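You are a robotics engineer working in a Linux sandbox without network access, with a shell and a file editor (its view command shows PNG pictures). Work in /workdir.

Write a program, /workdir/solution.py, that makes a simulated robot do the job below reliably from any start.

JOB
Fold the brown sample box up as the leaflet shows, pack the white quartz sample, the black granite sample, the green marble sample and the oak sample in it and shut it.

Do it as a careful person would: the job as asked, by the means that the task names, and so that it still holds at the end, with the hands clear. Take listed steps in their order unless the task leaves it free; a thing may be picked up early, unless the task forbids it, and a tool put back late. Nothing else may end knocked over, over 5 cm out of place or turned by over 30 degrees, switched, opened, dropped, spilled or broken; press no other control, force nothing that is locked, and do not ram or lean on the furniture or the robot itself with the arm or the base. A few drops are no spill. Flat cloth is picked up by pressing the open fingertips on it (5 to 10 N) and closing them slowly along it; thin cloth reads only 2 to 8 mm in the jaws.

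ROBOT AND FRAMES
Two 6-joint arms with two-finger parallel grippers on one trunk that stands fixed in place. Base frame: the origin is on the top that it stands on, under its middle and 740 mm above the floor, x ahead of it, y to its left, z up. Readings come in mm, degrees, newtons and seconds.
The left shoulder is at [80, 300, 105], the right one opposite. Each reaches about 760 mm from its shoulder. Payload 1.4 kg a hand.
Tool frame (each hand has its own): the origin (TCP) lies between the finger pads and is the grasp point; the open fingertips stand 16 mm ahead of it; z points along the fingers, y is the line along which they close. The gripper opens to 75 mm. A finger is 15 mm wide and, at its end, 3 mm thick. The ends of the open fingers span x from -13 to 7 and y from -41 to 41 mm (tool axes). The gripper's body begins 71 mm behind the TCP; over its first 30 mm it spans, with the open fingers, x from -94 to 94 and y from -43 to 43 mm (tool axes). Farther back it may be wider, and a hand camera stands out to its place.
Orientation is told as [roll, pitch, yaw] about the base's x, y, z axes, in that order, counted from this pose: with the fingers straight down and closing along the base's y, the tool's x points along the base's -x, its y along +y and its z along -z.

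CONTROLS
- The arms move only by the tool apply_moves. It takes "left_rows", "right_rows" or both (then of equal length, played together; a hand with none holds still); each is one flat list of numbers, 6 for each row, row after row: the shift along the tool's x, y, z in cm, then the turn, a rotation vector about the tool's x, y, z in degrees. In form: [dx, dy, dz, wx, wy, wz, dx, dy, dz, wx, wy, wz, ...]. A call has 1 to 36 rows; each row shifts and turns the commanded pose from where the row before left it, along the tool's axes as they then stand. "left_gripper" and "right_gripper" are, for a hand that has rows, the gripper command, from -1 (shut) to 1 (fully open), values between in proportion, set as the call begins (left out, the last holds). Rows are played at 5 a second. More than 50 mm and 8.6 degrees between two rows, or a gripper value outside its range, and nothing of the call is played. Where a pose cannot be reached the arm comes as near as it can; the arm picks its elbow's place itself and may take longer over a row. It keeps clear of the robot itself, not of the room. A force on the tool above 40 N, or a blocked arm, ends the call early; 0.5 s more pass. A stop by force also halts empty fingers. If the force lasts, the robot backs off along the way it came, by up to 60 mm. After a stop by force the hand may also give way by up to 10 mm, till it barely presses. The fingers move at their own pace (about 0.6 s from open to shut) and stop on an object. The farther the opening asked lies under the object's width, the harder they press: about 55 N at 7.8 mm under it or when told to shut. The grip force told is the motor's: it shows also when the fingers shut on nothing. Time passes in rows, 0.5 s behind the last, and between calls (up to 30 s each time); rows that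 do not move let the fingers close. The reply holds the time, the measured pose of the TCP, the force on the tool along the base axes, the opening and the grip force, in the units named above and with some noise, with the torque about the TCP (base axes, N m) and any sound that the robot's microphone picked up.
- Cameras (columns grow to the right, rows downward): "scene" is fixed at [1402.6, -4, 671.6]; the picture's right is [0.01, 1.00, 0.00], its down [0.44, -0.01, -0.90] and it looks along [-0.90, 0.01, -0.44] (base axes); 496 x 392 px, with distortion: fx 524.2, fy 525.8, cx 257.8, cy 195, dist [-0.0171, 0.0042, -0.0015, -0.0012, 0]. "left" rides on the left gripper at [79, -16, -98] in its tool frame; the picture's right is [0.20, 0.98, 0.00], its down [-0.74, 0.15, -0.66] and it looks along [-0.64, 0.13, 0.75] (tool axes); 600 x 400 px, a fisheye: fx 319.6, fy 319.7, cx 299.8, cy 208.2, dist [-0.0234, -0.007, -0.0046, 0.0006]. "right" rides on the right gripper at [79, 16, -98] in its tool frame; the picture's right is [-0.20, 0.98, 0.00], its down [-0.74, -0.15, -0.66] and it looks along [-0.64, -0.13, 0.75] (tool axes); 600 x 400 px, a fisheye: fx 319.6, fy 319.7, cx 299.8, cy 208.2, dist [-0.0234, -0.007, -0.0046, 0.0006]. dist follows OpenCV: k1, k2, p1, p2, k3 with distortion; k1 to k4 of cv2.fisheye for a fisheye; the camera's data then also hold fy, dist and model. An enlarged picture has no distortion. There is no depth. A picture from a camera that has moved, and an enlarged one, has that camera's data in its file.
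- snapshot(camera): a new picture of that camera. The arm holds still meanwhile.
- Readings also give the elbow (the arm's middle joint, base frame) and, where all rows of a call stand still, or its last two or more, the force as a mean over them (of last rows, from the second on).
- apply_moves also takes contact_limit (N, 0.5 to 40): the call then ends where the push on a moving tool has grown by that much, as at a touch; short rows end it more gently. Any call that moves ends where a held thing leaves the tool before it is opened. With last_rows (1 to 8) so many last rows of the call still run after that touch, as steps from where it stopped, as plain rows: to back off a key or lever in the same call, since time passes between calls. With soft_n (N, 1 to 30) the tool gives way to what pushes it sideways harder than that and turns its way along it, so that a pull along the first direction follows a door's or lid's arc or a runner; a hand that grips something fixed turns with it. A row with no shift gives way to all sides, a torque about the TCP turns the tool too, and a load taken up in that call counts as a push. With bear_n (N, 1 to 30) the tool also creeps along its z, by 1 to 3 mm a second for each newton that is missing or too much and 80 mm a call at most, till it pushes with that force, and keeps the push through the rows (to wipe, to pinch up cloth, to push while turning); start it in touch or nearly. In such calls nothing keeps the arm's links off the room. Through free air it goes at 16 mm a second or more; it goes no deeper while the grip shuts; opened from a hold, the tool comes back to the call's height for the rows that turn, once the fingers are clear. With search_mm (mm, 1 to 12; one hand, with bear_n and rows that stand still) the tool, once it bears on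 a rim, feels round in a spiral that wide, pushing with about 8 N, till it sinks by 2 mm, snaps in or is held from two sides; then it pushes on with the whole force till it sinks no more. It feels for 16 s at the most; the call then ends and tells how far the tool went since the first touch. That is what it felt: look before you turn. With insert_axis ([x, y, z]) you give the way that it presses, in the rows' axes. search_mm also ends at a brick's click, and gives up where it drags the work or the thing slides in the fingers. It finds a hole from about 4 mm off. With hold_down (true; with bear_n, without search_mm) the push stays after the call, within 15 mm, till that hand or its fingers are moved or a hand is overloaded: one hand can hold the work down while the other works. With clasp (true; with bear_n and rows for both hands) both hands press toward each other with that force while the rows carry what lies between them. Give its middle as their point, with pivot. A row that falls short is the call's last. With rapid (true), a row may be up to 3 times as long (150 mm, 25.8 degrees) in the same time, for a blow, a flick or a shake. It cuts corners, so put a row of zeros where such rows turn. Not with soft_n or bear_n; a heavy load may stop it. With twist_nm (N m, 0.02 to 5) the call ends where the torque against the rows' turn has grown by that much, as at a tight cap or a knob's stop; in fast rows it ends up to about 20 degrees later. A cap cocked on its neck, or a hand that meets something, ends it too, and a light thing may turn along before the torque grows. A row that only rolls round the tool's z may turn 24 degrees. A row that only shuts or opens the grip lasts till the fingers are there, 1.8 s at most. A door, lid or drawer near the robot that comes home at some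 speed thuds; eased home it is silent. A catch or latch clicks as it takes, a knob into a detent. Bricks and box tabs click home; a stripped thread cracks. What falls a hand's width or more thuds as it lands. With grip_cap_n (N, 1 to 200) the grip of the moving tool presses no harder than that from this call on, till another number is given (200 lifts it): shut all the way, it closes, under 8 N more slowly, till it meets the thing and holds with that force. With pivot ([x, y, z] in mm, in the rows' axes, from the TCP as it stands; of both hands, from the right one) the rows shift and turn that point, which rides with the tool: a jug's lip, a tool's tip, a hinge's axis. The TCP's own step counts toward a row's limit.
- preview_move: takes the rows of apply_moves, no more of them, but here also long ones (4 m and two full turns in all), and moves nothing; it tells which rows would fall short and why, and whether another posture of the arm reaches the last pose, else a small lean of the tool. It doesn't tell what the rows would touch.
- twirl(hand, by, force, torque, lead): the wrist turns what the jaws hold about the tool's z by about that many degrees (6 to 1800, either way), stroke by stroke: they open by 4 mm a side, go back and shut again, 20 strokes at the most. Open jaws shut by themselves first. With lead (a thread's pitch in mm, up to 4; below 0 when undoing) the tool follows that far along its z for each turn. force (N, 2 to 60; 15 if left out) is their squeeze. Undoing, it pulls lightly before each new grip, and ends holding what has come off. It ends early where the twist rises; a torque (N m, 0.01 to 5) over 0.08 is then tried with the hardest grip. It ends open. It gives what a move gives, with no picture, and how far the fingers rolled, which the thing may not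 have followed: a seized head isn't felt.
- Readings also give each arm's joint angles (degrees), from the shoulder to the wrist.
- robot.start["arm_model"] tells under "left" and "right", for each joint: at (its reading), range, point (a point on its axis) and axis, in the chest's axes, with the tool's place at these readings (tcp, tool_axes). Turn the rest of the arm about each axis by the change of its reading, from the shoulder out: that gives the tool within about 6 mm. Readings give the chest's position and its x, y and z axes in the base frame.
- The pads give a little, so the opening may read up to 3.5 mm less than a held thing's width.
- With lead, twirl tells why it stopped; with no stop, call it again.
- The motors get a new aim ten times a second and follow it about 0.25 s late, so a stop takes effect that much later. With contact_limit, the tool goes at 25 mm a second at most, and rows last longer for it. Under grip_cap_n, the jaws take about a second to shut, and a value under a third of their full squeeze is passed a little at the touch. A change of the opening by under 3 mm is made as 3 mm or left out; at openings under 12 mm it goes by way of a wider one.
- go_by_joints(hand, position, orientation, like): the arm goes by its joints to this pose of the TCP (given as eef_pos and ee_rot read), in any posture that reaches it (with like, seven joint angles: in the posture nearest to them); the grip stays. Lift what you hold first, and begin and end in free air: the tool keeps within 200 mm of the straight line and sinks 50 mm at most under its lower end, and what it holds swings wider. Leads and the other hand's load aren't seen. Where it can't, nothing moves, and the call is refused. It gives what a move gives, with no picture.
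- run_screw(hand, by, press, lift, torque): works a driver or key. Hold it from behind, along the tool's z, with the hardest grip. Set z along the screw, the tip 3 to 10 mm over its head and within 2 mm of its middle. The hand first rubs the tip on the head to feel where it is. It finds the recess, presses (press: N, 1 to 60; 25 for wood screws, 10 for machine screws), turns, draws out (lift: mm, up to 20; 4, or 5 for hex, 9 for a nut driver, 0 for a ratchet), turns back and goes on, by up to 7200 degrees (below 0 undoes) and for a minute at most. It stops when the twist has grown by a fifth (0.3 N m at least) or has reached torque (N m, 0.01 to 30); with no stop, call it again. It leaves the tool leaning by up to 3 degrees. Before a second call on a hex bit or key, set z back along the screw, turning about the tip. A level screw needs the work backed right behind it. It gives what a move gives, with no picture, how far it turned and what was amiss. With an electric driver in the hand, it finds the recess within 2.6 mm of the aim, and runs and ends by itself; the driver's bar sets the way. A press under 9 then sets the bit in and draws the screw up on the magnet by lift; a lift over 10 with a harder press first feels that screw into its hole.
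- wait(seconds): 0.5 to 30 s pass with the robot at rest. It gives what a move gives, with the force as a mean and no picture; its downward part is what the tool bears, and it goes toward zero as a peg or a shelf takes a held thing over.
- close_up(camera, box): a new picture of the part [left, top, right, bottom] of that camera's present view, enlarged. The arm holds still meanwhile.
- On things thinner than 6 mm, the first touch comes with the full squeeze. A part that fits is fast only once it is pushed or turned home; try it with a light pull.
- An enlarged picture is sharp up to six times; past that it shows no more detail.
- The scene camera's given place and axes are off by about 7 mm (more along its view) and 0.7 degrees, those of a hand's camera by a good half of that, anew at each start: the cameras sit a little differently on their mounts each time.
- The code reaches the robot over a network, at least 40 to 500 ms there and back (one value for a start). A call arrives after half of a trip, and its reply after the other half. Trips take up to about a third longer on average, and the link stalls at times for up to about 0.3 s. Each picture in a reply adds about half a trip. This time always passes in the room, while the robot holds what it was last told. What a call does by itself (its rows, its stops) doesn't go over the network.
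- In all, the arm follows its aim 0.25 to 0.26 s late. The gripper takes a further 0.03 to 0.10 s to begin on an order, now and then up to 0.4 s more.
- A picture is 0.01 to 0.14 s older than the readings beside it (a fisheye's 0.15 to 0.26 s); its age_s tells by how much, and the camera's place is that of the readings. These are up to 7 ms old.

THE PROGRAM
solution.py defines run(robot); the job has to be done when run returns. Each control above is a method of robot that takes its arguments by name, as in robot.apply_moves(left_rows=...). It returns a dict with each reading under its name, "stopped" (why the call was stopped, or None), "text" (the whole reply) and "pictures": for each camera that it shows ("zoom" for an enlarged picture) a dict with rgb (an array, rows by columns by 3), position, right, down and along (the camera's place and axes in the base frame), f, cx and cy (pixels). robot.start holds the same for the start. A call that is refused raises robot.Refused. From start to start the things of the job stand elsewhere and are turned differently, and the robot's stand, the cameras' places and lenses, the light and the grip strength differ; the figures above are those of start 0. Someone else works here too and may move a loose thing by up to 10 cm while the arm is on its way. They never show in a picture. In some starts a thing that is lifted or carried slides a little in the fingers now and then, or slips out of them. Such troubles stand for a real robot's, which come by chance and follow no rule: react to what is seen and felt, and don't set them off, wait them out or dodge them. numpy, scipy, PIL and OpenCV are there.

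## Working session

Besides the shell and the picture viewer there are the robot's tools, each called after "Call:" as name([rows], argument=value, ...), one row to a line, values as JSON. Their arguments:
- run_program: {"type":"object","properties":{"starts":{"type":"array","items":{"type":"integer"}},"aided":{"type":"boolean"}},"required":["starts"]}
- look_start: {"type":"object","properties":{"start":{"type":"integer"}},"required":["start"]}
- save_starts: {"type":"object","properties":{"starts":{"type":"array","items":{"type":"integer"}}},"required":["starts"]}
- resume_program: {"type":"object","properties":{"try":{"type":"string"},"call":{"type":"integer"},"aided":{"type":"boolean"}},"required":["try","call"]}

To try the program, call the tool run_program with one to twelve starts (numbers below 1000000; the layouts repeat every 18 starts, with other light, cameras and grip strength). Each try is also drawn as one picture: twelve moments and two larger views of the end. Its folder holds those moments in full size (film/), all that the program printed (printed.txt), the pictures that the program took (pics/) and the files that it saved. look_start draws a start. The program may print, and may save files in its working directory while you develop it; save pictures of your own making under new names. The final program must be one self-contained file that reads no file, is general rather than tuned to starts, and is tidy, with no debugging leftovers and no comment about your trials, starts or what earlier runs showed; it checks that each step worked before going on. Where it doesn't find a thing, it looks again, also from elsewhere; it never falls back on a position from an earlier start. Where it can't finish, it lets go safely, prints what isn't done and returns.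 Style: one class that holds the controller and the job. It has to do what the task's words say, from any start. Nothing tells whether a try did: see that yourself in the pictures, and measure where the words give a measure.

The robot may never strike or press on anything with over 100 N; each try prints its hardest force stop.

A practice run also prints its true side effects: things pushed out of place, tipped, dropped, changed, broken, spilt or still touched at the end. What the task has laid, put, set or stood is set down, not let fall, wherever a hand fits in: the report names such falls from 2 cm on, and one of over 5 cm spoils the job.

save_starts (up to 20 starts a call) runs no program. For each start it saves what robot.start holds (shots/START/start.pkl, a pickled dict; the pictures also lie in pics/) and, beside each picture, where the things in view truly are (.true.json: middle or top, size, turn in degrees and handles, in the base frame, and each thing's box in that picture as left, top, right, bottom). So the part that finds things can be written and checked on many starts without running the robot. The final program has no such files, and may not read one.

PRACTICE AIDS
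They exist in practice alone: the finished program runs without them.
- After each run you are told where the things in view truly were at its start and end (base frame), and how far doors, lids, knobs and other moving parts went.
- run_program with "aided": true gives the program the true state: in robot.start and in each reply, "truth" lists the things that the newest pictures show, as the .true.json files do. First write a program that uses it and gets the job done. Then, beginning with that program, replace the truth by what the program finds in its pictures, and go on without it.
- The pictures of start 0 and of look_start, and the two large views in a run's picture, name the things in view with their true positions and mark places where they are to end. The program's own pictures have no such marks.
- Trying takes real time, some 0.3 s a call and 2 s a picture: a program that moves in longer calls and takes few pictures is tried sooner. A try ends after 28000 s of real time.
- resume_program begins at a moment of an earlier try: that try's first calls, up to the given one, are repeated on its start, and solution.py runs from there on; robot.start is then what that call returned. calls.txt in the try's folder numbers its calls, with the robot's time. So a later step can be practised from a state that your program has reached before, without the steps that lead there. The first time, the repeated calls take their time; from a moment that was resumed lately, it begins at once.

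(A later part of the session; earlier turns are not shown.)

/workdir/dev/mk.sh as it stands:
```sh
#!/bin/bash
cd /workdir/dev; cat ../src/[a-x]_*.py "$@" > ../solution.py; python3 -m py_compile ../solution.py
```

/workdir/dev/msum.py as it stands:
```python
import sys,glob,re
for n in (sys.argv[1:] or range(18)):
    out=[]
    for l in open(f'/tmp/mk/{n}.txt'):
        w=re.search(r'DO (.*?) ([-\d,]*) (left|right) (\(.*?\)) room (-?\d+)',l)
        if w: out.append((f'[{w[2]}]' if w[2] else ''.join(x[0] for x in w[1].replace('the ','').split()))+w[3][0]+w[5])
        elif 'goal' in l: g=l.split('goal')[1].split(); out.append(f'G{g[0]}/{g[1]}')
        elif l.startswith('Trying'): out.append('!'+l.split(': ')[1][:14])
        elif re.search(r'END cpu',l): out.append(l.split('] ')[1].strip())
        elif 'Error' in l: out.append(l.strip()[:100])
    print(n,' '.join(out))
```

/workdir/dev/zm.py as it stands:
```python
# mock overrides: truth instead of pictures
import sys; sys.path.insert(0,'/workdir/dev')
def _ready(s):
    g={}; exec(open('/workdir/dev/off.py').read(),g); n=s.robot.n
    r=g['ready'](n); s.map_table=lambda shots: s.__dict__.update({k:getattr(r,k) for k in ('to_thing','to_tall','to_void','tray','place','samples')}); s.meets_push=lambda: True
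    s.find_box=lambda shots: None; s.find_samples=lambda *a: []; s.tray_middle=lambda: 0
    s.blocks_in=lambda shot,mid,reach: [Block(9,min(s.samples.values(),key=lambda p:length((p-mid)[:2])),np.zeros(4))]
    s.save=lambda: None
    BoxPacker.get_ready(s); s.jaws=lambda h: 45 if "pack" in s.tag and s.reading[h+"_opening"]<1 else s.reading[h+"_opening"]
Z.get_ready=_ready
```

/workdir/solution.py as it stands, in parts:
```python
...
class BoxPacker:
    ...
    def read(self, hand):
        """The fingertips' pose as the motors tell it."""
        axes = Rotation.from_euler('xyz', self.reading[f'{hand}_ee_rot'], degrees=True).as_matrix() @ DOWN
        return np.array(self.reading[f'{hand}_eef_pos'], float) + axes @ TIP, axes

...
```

```bash
cd /workdir; cat src/h_job.py
```

```text
    # -------------------------------------------------------------------------------- the steps

    def front_steps(self, angles):
        """Like the other lists of steps, this gives them in groups. Within a group their order is free."""
        flips, on_floor = either_hand((1, -1)), partial(presses, [(0, 25)], 12)
        beside = {sign: partial(presses, [(-25 * sign, 0)], 12) for sign in NAME}
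        yield [Step(f'fold the {name} side up', partial(self.fold_side, sign), either_hand((1, -1), (0, -45, 45)),
                    partial(presses, [(-25 * sign, y) for y in (0, -40, 40)], 12), {f'{name} side': (83, 69)})
               for sign, name in NAME.items() if max(angles[f'{name} {which} ear'] for which in END.values()) < 25]
        yield [Step(f'fold the {name} {which} ear in', partial(self.fold_ear, sign, end), either_hand(),
                    partial(presses, [(-35 * sign, -20 * end)] + [(0, 200)] * (end > 0), 12),
                    {f'{name} {which} ear': (82, 68) if end < 0 else (93, 84)})
               for (sign, name), (end, which) in product(NAME.items(), END.items())]
        if angles['front wall'] < 22:
            yield [Step('crease the wall top', self.crease_top, flips, on_floor, {'wall top': (62, 35)})]
            yield [Step('fold the front wall up', self.raise_front, flips, partial(presses, [(0, 5)], 12),
                        {'front wall': (45, 22), 'wall top': (50, 0), 'left side': (83, 0), 'right side': (83, 0)})]
        yield [Step(words, partial(self.nudge_side, sign), flips, beside[sign], {f'{name} side': (83, 75)}) for sign, name in NAME.items()
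               if self.tries[words := f'set the {name} side upright'] <= self.tries['lock the front wall']]
        yield [Step('lock the front wall', self.lock_front, flips, on_floor,
                    {name: (angle, 999 if hangs_on(name, ['front wall']) else None) for name, angle in LOCKED.items()})]

    def lid_steps(self, angles):
        on_floor = partial(presses, [(0, -40), (0, -5)], 12)
        wings = [Step(f'bend the {name} wing', partial(self.roll_wing, sign), either_hand((0, 15, 30)), on_floor,
                      {f'{name} lid wing': (70, 55), 'back wall': (38, 0)}) for sign, name in NAME.items()]
        flap = Step('bend the flap', self.roll_flap, either_hand((1, -1), (0, 20)), on_floor, {'lid flap': (58, 40), 'back wall': (22, -9)})
        if not all(is_done(step, angles) for step in wings + [flap]):
            yield [Step('fold the back wall up', self.raise_back, either_hand((1, -1), (20, 35, 50)), None, {'back wall': (38, 25)})]
        yield wings
        yield [flap]
        yield [Step(f'set the {name} wing', partial(self.press_wing, sign), either_hand((0, 90, 180, 270), (0, 15, 25)),
                    lambda angles, sign=sign: presses([(-40 * sign, 112)], 12, {**angles, **LAID_OUT}),
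                    {f'{name} lid wing': (98, 88), 'back wall': (15, -9)}, held=LAID_OUT) for sign, name in NAME.items()]

    def grip_on(self, name, hand, lean):
        """The best grip on a sample with this hand, for putting it down at this lean, and the room that it has."""
        x, y, yaw = self.samples[name]
        turns = list(product((0, 12), yaw + np.arange(0, 360, 90)))
        grips = [Aim(np.array([x, y, TRAY_FLOOR + GRIP_HEIGHT]), tool(turn, lean + more, turn + 180), 62.) for more, turn in turns]
        rooms = self.room_of(hand, stacked([stacked([raised(grip, 40), raised(grip, CARRYING_HEIGHT)]) for grip in grips]), ZERO)[0]
        reach, middles, _ = bulk(hand, stacked(grips))
        others = np.array([(*place[:2], TRAY_FLOOR) for other, place in self.sample_places().items() if other != name] + [999 * UP])
        gaps = np.minimum(gap_between(middles, RADII, others, np.full(len(others), 26)), clear_of_box(self.in_box(stacked(grips)), self.angles))
        rooms = np.min([rooms, 3 * reach, gap_to_robot(middles), 2 * gaps + 5], 0)
        detours = length(turn_of(self.aim[hand].axes.T @ stacked(grips).axes))
        best = np.argmax(rooms.clip(max=ENOUGH) + rooms / 10 - np.array(turns)[:, 0] / 2 - detours / 40)
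        return rooms[best], grips[best]

    def packing_steps(self, angles):
        for name in [name for name in SLOTS if name not in self.packed]:
            styles, rooms = {}, {(hand, lean): self.grip_on(name, hand, lean)[0] for hand, lean in product(HANDS, PICK_LEANS)}
            for (hand, lean), room in rooms.items():
                if room > np.clip(max(rooms.values()) - 5, -15, ENOUGH):
                    for heading in (0, 90, 180, 270):
                        if clear_of_box(Aim(np.array([*SLOTS[name], CARD + GRIP_HEIGHT]), tool(heading, lean, heading + 180), 54.), angles) > 1:
                            styles.setdefault(hand, []).append((heading, lean))
            if not styles:
                raise RuntimeError(f'no hand reaches the {name} sample')
            yield [Step(f'pack the {name} sample', partial(self.put_in, SLOTS[name]), styles, None, {}, name)]

    def shutting_steps(self, angles):
        swing = [{**angles, 'back wall': 90, 'lid': lid} for lid in (0, 16, 32, 48)]
        on_front = presses([(0, 3.5 - HALF)], 8, *swing, high=WALL + 2)
        yield [Step('fold the lid up', self.fold_lid, either_hand((0, 180)), lambda _: on_front, {'back wall': (42, 25), 'lid': (18, 8)})]
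        styles = [(heading, to, 90 + to) for heading in range(0, 360, 45) for to in (-60, -90, -120)]
        ajar = {**angles, **AJAR, 'lid flap': 100}
        step = Step('shut the lid', self.shut_lid, {'left': styles}, lid_lifts,
                    {'back wall': (90, 80), 'lid': (88, 80), 'lid flap': (90, None)}, held=AJAR)
        gaps = clear_of_box(self.rehearse(step, ajar).aims['left'], ajar)[:, 3]
        yield [step._replace(styles=dict.fromkeys(HANDS, [style for style, gap in zip(styles, gaps) if gap > 0]))]
        yield [Step('press the lid home', self.press_lid, either_hand((1, -1)), None, {'lid': (90, 88)})]

    def groups_left(self, angles):
        """The groups of steps still to do, each with the angles that those before it will leave."""
        folding = [self.front_steps] * (not self.locked) + [self.lid_steps] * (not self.packed)
        for groups in folding + [self.packing_steps, self.shutting_steps]:
            for group in groups(angles):
                if group := [step for step in group if step.sample or not is_done(step, angles)]:
                    yield group, angles
                    angles = reduce(after, group, angles)

    def plans_left(self, first):
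        """The plans of the next few steps after this one."""
        steps = ((step, reduce(after, group[:index], angles)) for group, angles in self.groups_left(after(self.angles, first))
                 for index, step in enumerate(group) if step.words != first.words)
        return [self.rehearse(step, angles) for step, angles in islice(steps, 8)]

    # -------------------------------------------------------------------------------- the job

    def get_ready(self):
        """Draws the hands in, and finds the box, the samples and what else is on the table."""
        self.lenses = self.lenses or {camera: self.shot_of(camera, picture) for camera, picture in self.reading['pictures'].items()}
        for hand in HANDS:
            self.resync(hand)
        self.move({hand: [drawn_in(hand, SIDE[hand] * azimuth_of(self.aim[hand].tip - FOOT[hand]))] for hand in HANDS})
        shots = [self.lenses[hand] for hand in HANDS] + self.survey()
        self.map_table(shots)
        self.find_box(shots)
        self.map_table(shots + self.find_samples(list(SLOTS), self.tray_middle()))

    def make_room(self, group):
        """Slides the box to where the hands can do one of these steps, unless they can where it is. Gives that step's plan."""
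        plans, goal = [self.rehearse(step, self.angles) for step in group], None
        for _ in range(8):
            rooms = [self.room_for(plan, self.place) for plan in plans]
            room, plan = max(rooms), plans[np.argmax(rooms)]
            arrived = goal is not None and apart(goal, self.place) < 25
            if room >= FAIR and (goal is None or not self.handles()) or room > 0 and arrived:
                return plan
            places, costs, first_leg = self.routes()
            if goal is None or arrived:
                new = apart(places, self.place) >= 30 * arrived
                chains = [[plan] + self.plans_left(plan.step) * bool(self.handles()) for plan in plans]
                goal = max((self.find_place(chain, places[new], costs[new]) for chain in chains), key=lambda found: found[1])[0]
                if room > 0 and (goal is None or max(self.room_for(plan, goal) for plan in plans) < room + 3):
                    return plan
                if goal is None:
                    raise RuntimeError('there is no room for it')
            self.carry_out(self.moving_plan(first_leg(goal)))
            self.inspect([])
        raise RuntimeError('the box does not get to its place')

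    def box_has_stayed(self, *cameras):
        place = self.place
        self.track([self.snap(camera) for camera in cameras])
        return apart(self.place, place) < 15

    def fetch(self, name, hand, lean):
        """Picks a sample up, after a look at it from just above. The open fingers feel for what it lies on."""
        for _ in range(3):
            grip = self.grip_on(name, hand, lean)[1]
            self.go_to({hand: raised(grip, 70)})
            blocks = self.blocks_in(self.snap(hand), grip.tip, 24)
            if not blocks or blocks[0].merit < 5 or not looks_like(blocks[0].shares, name, self.packed):
                self.find_samples([name for name in SLOTS if name not in self.packed], grip.tip)
                raise RuntimeError(f'the {name} sample is not where it was')
            self.samples[name] = blocks[0].place
            (room, grip), hover = self.grip_on(name, hand, lean), grip
            if room < -15:
                raise RuntimeError(f'the {hand} hand does not reach the {name} sample')
            if length(grip.tip - hover.tip) < 10 and length(turn_of(grip.axes.T @ hover.axes)) < 20:
                break
        self.move({hand: [raised(grip, 30), raised(grip, 10), grip, raised(grip, -GRIP_HEIGHT - 2)._replace(push=-2.5 * UP)]}, mm=15)
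        felt = raised(grip, self.pose(hand)[0][2] + GRIP_HEIGHT - grip.tip[2])
        self.move({hand: [felt]})
        self.move({hand: [felt._replace(jaws=0.)]}, still=4)
        if not self.has_sample():
            raise RuntimeError(f'the {name} sample is not in the hand')
        self.carrying = name, grip
        self.move({hand: [raised(grip, CARRYING_HEIGHT)._replace(jaws=0.)]}, mm=20)

    def put_back(self):
        """After a mishap with a sample: sets it down where it came from, or finds it if it has slipped out."""
        name, grip = self.carrying
        if self.has_sample():
            self.go_to({self.worker: raised(grip, CARRYING_HEIGHT)._replace(jaws=0.)})
            self.set_down(self.in_box(grip))
        else:
            self.carrying = None
            self.find_samples([name], self.pose(self.worker)[0])

    def carry_out(self, plan):
        """Does a step with the hands that have the most room for it. They look before they touch the box."""
        choice = self.choose(plan, self.place)
        if not choice.hand:
            raise RuntimeError(f'there is no room to {plan.step.words}')
        self.worker, self.level, helper = choice.hand, 0., OTHER[choice.hand]
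        self.setbacks[plan.step.words, choice.hand, choice.style] += 1
        if plan.step.sample:
            self.fetch(plan.step.sample, self.worker, choice.style[1])
        if choice.hold:
            hold = [picked(choice.hold, index) for index in range(len(choice.hold.tip))]
            self.go_to({helper: self.in_room(hold[0])})
            if not self.box_has_stayed('scene', helper):
                raise RuntimeError('the box has been moved')
            self.move({helper: [self.in_room(aim) for aim in hold[1:]]}, mm=20)
            self.holding, self.angles = self.aim[helper], {**self.angles, **plan.step.held}
            self.doubt_angles(plan.step.held, 3)
        self.go_to({self.worker: self.in_room(picked(choice.aims, 0))})
        if not self.box_has_stayed(*['scene'] * (not self.holding), self.worker):
            raise RuntimeError('the box has been moved')
        plan.step.script(*choice.style)
        if plan.step.sample:
            self.packed.append(plan.step.sample)
            del self.samples[plan.step.sample]
        self.resync(self.worker)
        if self.holding:
            self.travel({self.worker: REST[self.worker]._replace(jaws=self.aim[self.worker].jaws)})
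            hold, self.holding = self.holding, None
            self.move({helper: [raised(hold, 0), raised(hold, 80 - hold.tip[2])]})
        self.resync(helper)
        del self.setbacks[plan.step.words, choice.hand, choice.style]

    def back_off(self):
        """After a mishap: eases the hands, frees them from the card and takes them up."""
        self.holding, self.squeeze = None, FULL_GRIP
        for hand in sorted(HANDS, key=lambda hand: hand != self.worker):
            aim = Aim(*self.pose(hand), self.aim[hand].jaws if self.carrying else max(self.aim[hand].jaws, 24))
            with suppress(RuntimeError):
                if aim.tip[2] < 150:
                    self.move({hand: [aim]}, still=2)
                    self.move({hand: [raised(drawn_back(aim, 25), 10), raised(drawn_back(aim, 40), max(20, 65 - aim.tip[2]))]}, mm=15)
            self.resync(hand)
        if self.carrying:
            self.put_back()

    def insist(self, look):
        """Gives a look several tries."""
        for _ in range(2):
            try:
                return look()
            except RuntimeError as trouble:
                print(f'Trying to look: {trouble}.')
                self.back_off()
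        return look()

    def attempt(self, group):
        """Does one step of a group and measures what has come of it."""
        step, creases = group[0], []
        try:
            plan = self.make_room(group)
            step = plan.step
            creases = [name for name, (_, least) in step.result.items() if least is not None]
            self.carry_out(plan)
            self.angles = after(self.angles, step)
        except RuntimeError as trouble:
            print(f'Trying to {step.words}: {trouble}.')
            self.back_off()
        self.tries[step.words] += 1
        known = LOCKED if self.locked else {}
        self.angles = {**self.angles, **known}
        self.insist(partial(self.inspect, [name for name in creases if name not in known]))

    def run(self):
        words = 'find the box and the samples'
        try:
            self.insist(self.get_ready)
            while group := next(self.groups_left(self.angles), [None])[0]:
                words = max((step.words for step in group), key=self.tries.__getitem__)
                if self.tries[words] >= MOST_TRIES:
                    raise RuntimeError('it has not worked in several tries')
                self.attempt(group)
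        except (RuntimeError, self.robot.Refused) as trouble:
            print(f'Not done: could not {words} or go on from there, since {trouble}.')
            with suppress(RuntimeError):
                self.back_off()
        with suppress(RuntimeError):
            self.go_to({})


def run(robot):
    BoxPacker(robot).run()
```

```bash
cd /workdir; cat dev/mockall.sh; cat dev/e44.py; cat dev/z.py | head -120
```

```text
#!/bin/bash
# mockall.sh layouts...
cd /workdir/dev; cat ../src/[a-x]_*.py z.py e44.py zm.py > /tmp/solm.py; mkdir -p /tmp/mk
printf '%s\n' "$@" | OMP_NUM_THREADS=1 SOL=/tmp/solm.py xargs -P2 -I{} sh -c 'timeout 1500 python3 mock.py run {} > /tmp/mk/{}.txt 2>&1'
TRIES=4; MOVES=9; OVERRIDE=False

# ---- development only
import pickle,zlib,base64,time,traceback,os
STATE=None; OVERRIDE=True; VERBOSE=True; STOP_AT=None; TRIES=2; MOVES=6; MOCK=False; FRESH=False; STAY=False; SET={}; STEPS=99
np.set_printoptions(precision=1,suppress=True,linewidth=220)
def AB(k): return ''.join(w[0] for w in k.split()).upper() if k not in('lid','lid flap') else k[-4:].strip()
def FM(v): return ','.join(f'{x:.0f}' for x in v)
class Z(BoxPacker):
    def __init__(s,robot):
        BoxPacker.__init__(s,robot); s.things={}; s.ncall=0; s.log=[]; s.tag='start'; s.fresh={}; s.resumed=False; s.shown={}
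        if STATE:
            st=pickle.loads(zlib.decompress(base64.b64decode(STATE))); s.__dict__.update(st); s.resumed=True; s.ncall=NCALL; s.fresh={}
            s.aim={h:Aim(*a) for h,a in s.aim.items()}; s.lenses={k:Shot(*v) for k,v in s.lenses.items()}
            for k in ('to_thing','to_tall','to_void'): setattr(s,k,getattr(s,k).astype(float))
        s.truth(robot.start); s.cpu=time.process_time()
    def say(s,*a): print(f"[{s.ncall} {s.reading['time_s']:.0f}s]",*a)
    def truth(s,r):
        t=r.get('truth')
        for x in (t['things'] if isinstance(t, dict) else t or []):
            k=x['name'].replace('brown sample box', '').strip() or 'box'; s.things[k]=x; s.fresh[k]=s.ncall
    def call(s,control,**k):
        r=BoxPacker.call(s,control,**k); s.ncall+=1; s.truth(r)
        if r.get('stopped'): s.say('STOPPED',r['stopped'])
        if 'short by' in r['text']: s.say([l for l in r['text'].split('\n') if 'short' in l])
        for l in r['text'].split('\n'):
            if l.startswith('heard'): s.say(l)
        if r.get('pictures'):
            s.log.append(dict(n=s.ncall,tag=s.tag,camera=k['camera'],reading={k:v for k,v in s.reading.items() if k not in('pictures','truth','text')},things=dict(s.things),fresh=dict(s.fresh),
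                 state=s.state(),doubts=s.doubts.astype(np.float32),mount=dict(s.mount),samples=dict(s.samples),packed=list(s.packed)))
        return r
    def true_place(s):
        b=s.things.get('box'); return np.array([*b['centre'][:2],b['yaw']],float) if b else s.place
    def true_angles(s): return {k:s.things[k]['now'] if k in s.things else s.angles[k] for k in CREASES}
    def follow(s,shots):
        if MOCK: return [Fit(50,.5,200,s.state(),None) for _ in shots]
        fits=BoxPacker.follow(s,shots); s.lastfits=' '.join(f'{q.camera[0]}{f.match:.2f}/{f.shown:.0f}' for q,f in zip(shots,fits)); return fits
    def compare(s,tag,creases=CREASES):
        if 'box' not in s.things: return s.say(tag,FM(s.place),getattr(s,'lastfits',''),*[f'{AB(k)} {s.angles[k]:.0f}' for k in creases if creases is not CREASES])
        if MOCK: return
        B,o=frame_of(s.place); e=shift_to(s.place,s.true_place()); T=s.true_angles(); bad=[k for k in CREASES if abs(T[k]-s.angles[k])>10]
        s.say(tag,'at',FM(s.true_place()),'err',FM(e),getattr(s,'lastfits',''),*[f"{AB(k)} {s.angles[k]:.0f}/{T[k]:.0f}" for k in CREASES if k in bad or creases is not CREASES and k in creases])
        if OVERRIDE and s.fresh.get('box',-9)>=s.ncall-3:
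            if length(e*[1,1,2])>22: s.say('OVERRIDE place'); s.place=s.true_place(); s.doubt(PLACE,(4,4,2))
            if tag=='inspect':
                if [k for k in bad if k in creases]: s.say('OVERRIDE angles')
                s.angles={**s.angles,**{k:T[k] for k in bad}}
    def track(s,shots): BoxPacker.track(s,shots); s.compare('track')
    def measure(s,creases,shots):
        if MOCK: return True
        r=BoxPacker.measure(s,creases,shots); s.say('measure',r,len(shots),s.lastfits,*[f'{AB(k)} {s.angles[k]:.0f}' for k in creases]); return r
    def inspect(s,creases):
        s.tag='after '+s.tag.replace('after ',''); BoxPacker.inspect(s,creases); s.compare('inspect',creases)
    def get_ready(s):
        if s.resumed and FRESH:
            s.sent={h:s.read(h) for h in HANDS}; s.aim={h:Aim(*s.pose(h),s.jaws(h)) for h in HANDS}
            for h in HANDS: s.resync(h)
            s.snap('scene'); s.place=s.true_place(); s.angles=s.true_angles(); s.doubt(PLACE,(5,5,2)); s.inspect([])
        if s.resumed: s.tries=Counter(); s.__dict__.update(SET); return
        BoxPacker.get_ready(s); s.compare('found'); s.say('mount',*s.mount.values(),'offs',*s.offset.values())
        s.say(*[f"{k} {FM(v)}"+(f" e{FM(v[:2]-s.things[k+' sample']['centre'][:2])}" if k+' sample' in s.things else '') for k,v in s.samples.items()])
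    def find_place(s,plans,*a):
        t=time.process_time(); g=BoxPacker.find_place(s,plans,*a); s.say('goal',g[0] is not None and FM(g[0]),f'{g[1]:.0f} {time.process_time()-t:.0f}s'); return g
    def make_room(s,group):
        if not STAY: return BoxPacker.make_room(s,group)
        return max((s.rehearse(step,s.angles) for step in group),key=lambda p:s.choose(p,s.place).room)
    def carry_out(s,plan):
        c=s.choose(plan,s.place); s.tag=plan.step.words; s.moves=getattr(s,'moves',0)+1
        if s.moves>MOVES: raise SystemExit
        s.say('DO',plan.step.words,FM(plan.step.script.args[0][-1]) if 'move' in s.tag else '',c.hand,c.style,f'room {c.room:.0f}',f'hold {FM(c.hold.tip[-1])} z{FM(100*c.hold.axes[-1][:,2])} up{FM(100*c.hold.axes[-1][2,:2])}' if c.hold else '')
        BoxPacker.carry_out(s,plan)
    def work(s,*a,**k):
        BoxPacker.work(s,*a,**k)
        if s.rehearsal is None and VERBOSE and not MOCK: s.rep()
    def rep(s):
        B,o=frame_of(s.place); h=s.worker; T=s.true_angles() if 'box' in s.things else {}
        ch={k:v for k,v in T.items() if abs(v-s.shown.get(k,0))>2}; s.shown.update(ch); e=shift_to(s.true_place(),s.place); e[:2]=(e*[1,1,0]@B)[:2]
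        s.say('  ',f"{FM((s.pose(h)[0]-o)@B)} e{FM((s.pose(h)[0]-s.aim[h].tip)@B)} F{FM(s.felt(h)@B)} op{s.jaws(h):.0f}"+(f" g{s.reading[h+'_finger_force']:.0f}" if s.reading[h+'_finger_force']>3 else ''),f"H{FM(s.felt(OTHER[h])@B)}" if s.holding else '','|',*[f'{AB(k)}={v:.0f}' for k,v in ch.items()],'| box',FM(e))
    def save(s):
        d={k:v for k,v in s.__dict__.items() if k not in('robot','reading','log','cpu','tries','known_rooms')}
        d['aim']={h:tuple(a) for h,a in s.aim.items()}; d['lenses']={k:tuple(v._replace(edges=None,soft=None,picture={a:b for a,b in v.picture.items() if a!='rgb'})) for k,v in s.lenses.items()}
        for k in ('to_thing','to_tall','to_void'): d[k]=d[k].round().astype(np.int16)
        d['holding']=None; d['carrying']=None
        open(f'state_{s.ncall}.txt','w').write(base64.b64encode(zlib.compress(pickle.dumps(d))).decode()); pickle.dump(s.log,open('log.pkl','wb'))
    def attempt(s,group):
        s.save(); s.say('STEP',group[0].words,len(group),f'cpu {time.process_time()-s.cpu:.0f}')
        if STOP_AT and STOP_AT in group[0].words or sum(s.tries.values())>=STEPS: raise SystemExit
        s.moves=0
        if max(s.tries[q.words] for q in group)>=TRIES: raise SystemExit
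        BoxPacker.attempt(s,group)
def run(robot):
    import sys; out=sys.stdout
    if not MOCK: sys.stdout=open('log.txt','w',buffering=1)
    d=Z(robot)
    try: d.run()
    except SystemExit: pass
    except Exception: traceback.print_exc(file=__import__('sys').stdout)
    d.save(); d.say('END',f'cpu {time.process_time()-d.cpu:.0f}')
    sys.stdout=out; print('END',dict(d.tries) if len(str(d.tries))<90 else [(k,v) for k,v in d.tries.items() if v>1],d.tag)
def _play(s,poses):
    before={h:inverse(h,*s.read(h)) for h in poses}; sent={h:inverse(h,*s.sent[h]) for h in poses}
    try: BoxPacker.play(s,poses)
    except RuntimeError as t:
        m=re.search(r'row (\d+) \((\w+) hand\): the arm was blocked',str(t))
        if m and m[2] in poses:
            h,k=m[2],int(m[1]); now=inverse(h,*s.read(h)); s.say('BLOCK before',before[h],'err',sent[h]-before[h],'after',now-before[h],'force',s.reading[h+'_wrist_force'],'of',len(poses[h]))
            for i in range(max(0,k-3),min(k+1,len(poses[h]))): s.say('  row',i+1,inverse(h,*poses[h][i])-now,round(length(poses[h][i][0]-s.read(h)[0])))
        raise
Z.play=_play
```

```bash
cd /workdir; dev/mockall.sh 13 8 >/dev/null 2>&1; python3 dev/msum.py 13 8
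```

```text
13 GFalse/-99 G140,40,-3/8 [140,40,-3]l24 frsul13 G220,-60,60/13 [160,-20,30]l16 [220,-60,60]l11 flsur25 flfeir17 G300,-100,50/12 G200,-80,20/12 G300,-180,90/12 [200,-80,20]r35 frfeir16 G300,-100,50/11 G300,-180,90/11 [300,-100,50]r35 flbeir17 G280,-180,90/18 [280,-180,90]r19 frbeil20 cwtr23 ffwur21 lfwr14 G480,-300,40/13 [480,-300,40]r20 fbwur23 blwl25 G260,-120,30/13 [260,-120,30]r19 brwl21 bfl25 G400,-140,90/22 G400,-180,90/21 [400,-140,90]r40 srwl38 slwr12 pwqsr40 pbgsr24 pgmsr40 posr40 G260,-140,30/14 [260,-140,30]r40 flul17 slr16 END cpu 176
8 G260,-140,28/7 G260,-160,28/-0 [260,-140,28]r40 flsur19 G300,-160,60/14 [300,-160,60]r40 frsul18 flfeir18 G320,-140,40/13 G220,-140,10/12 G240,-220,20/12 [320,-140,40]r40 flbeir19 G220,-220,10/18 G240,-220,10/18 [240,-220,10]r35 frbeir18 frfeir14 cwtr33 ffwur20 G340,-140,50/14 [340,-140,50]r21 lfwr18 fbwur14 brwl34 G200,120,-170/25 [200,120,-170]r29 blwr39 bfr19 slwr30 srwr16 pwqsr40 pbgsl40 pgmsr40 posl38 flur17 G200,0,-170/12 [200,0,-170]l38 sll20 END cpu 156
```

```bash
cd /workdir; dev/mk.sh; wc -l solution.py; python3 - <<'E'
import ast,re,collections
src=open('solution.py').read()
t=ast.parse(src)
names=collections.Counter(re.findall(r'\b[A-Za-z_]\w*\b',src))
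defs=set()
for n in ast.walk(t):
    if isinstance(n,(ast.FunctionDef,ast.ClassDef)): defs.add(n.name)
    elif isinstance(n,ast.Name) and isinstance(n.ctx,ast.Store): defs.add(n.id)
    elif isinstance(n,ast.alias): defs.add(n.asname or n.name)
    elif isinstance(n,ast.Attribute) and isinstance(n.ctx,ast.Store): defs.add(n.attr)
print([d for d in defs if names[d]<2])
print(max(map(len,src.split('\n'))), sum(len(l)>140 for l in src.split('\n')))
E
grep -n -i "truth\|open(\|pickle\|start [0-9]\|debug\|trial" solution.py; cp solution.py /tmp/final_1750.py; cp -r src /tmp/src_1750
```

```text
2022 solution.py
['__init__']
167 14
1123:            trials, scores = np.array(list(product(*tried.values())), float), []
1124:            for angles in trials:
1130:            best = trials[np.argmax(scores)]
1132:            sure &= max(scores) > np.max(scores, where=abs(trials.sum(1) - best.sum()) > 15, initial=-99) + 2
```

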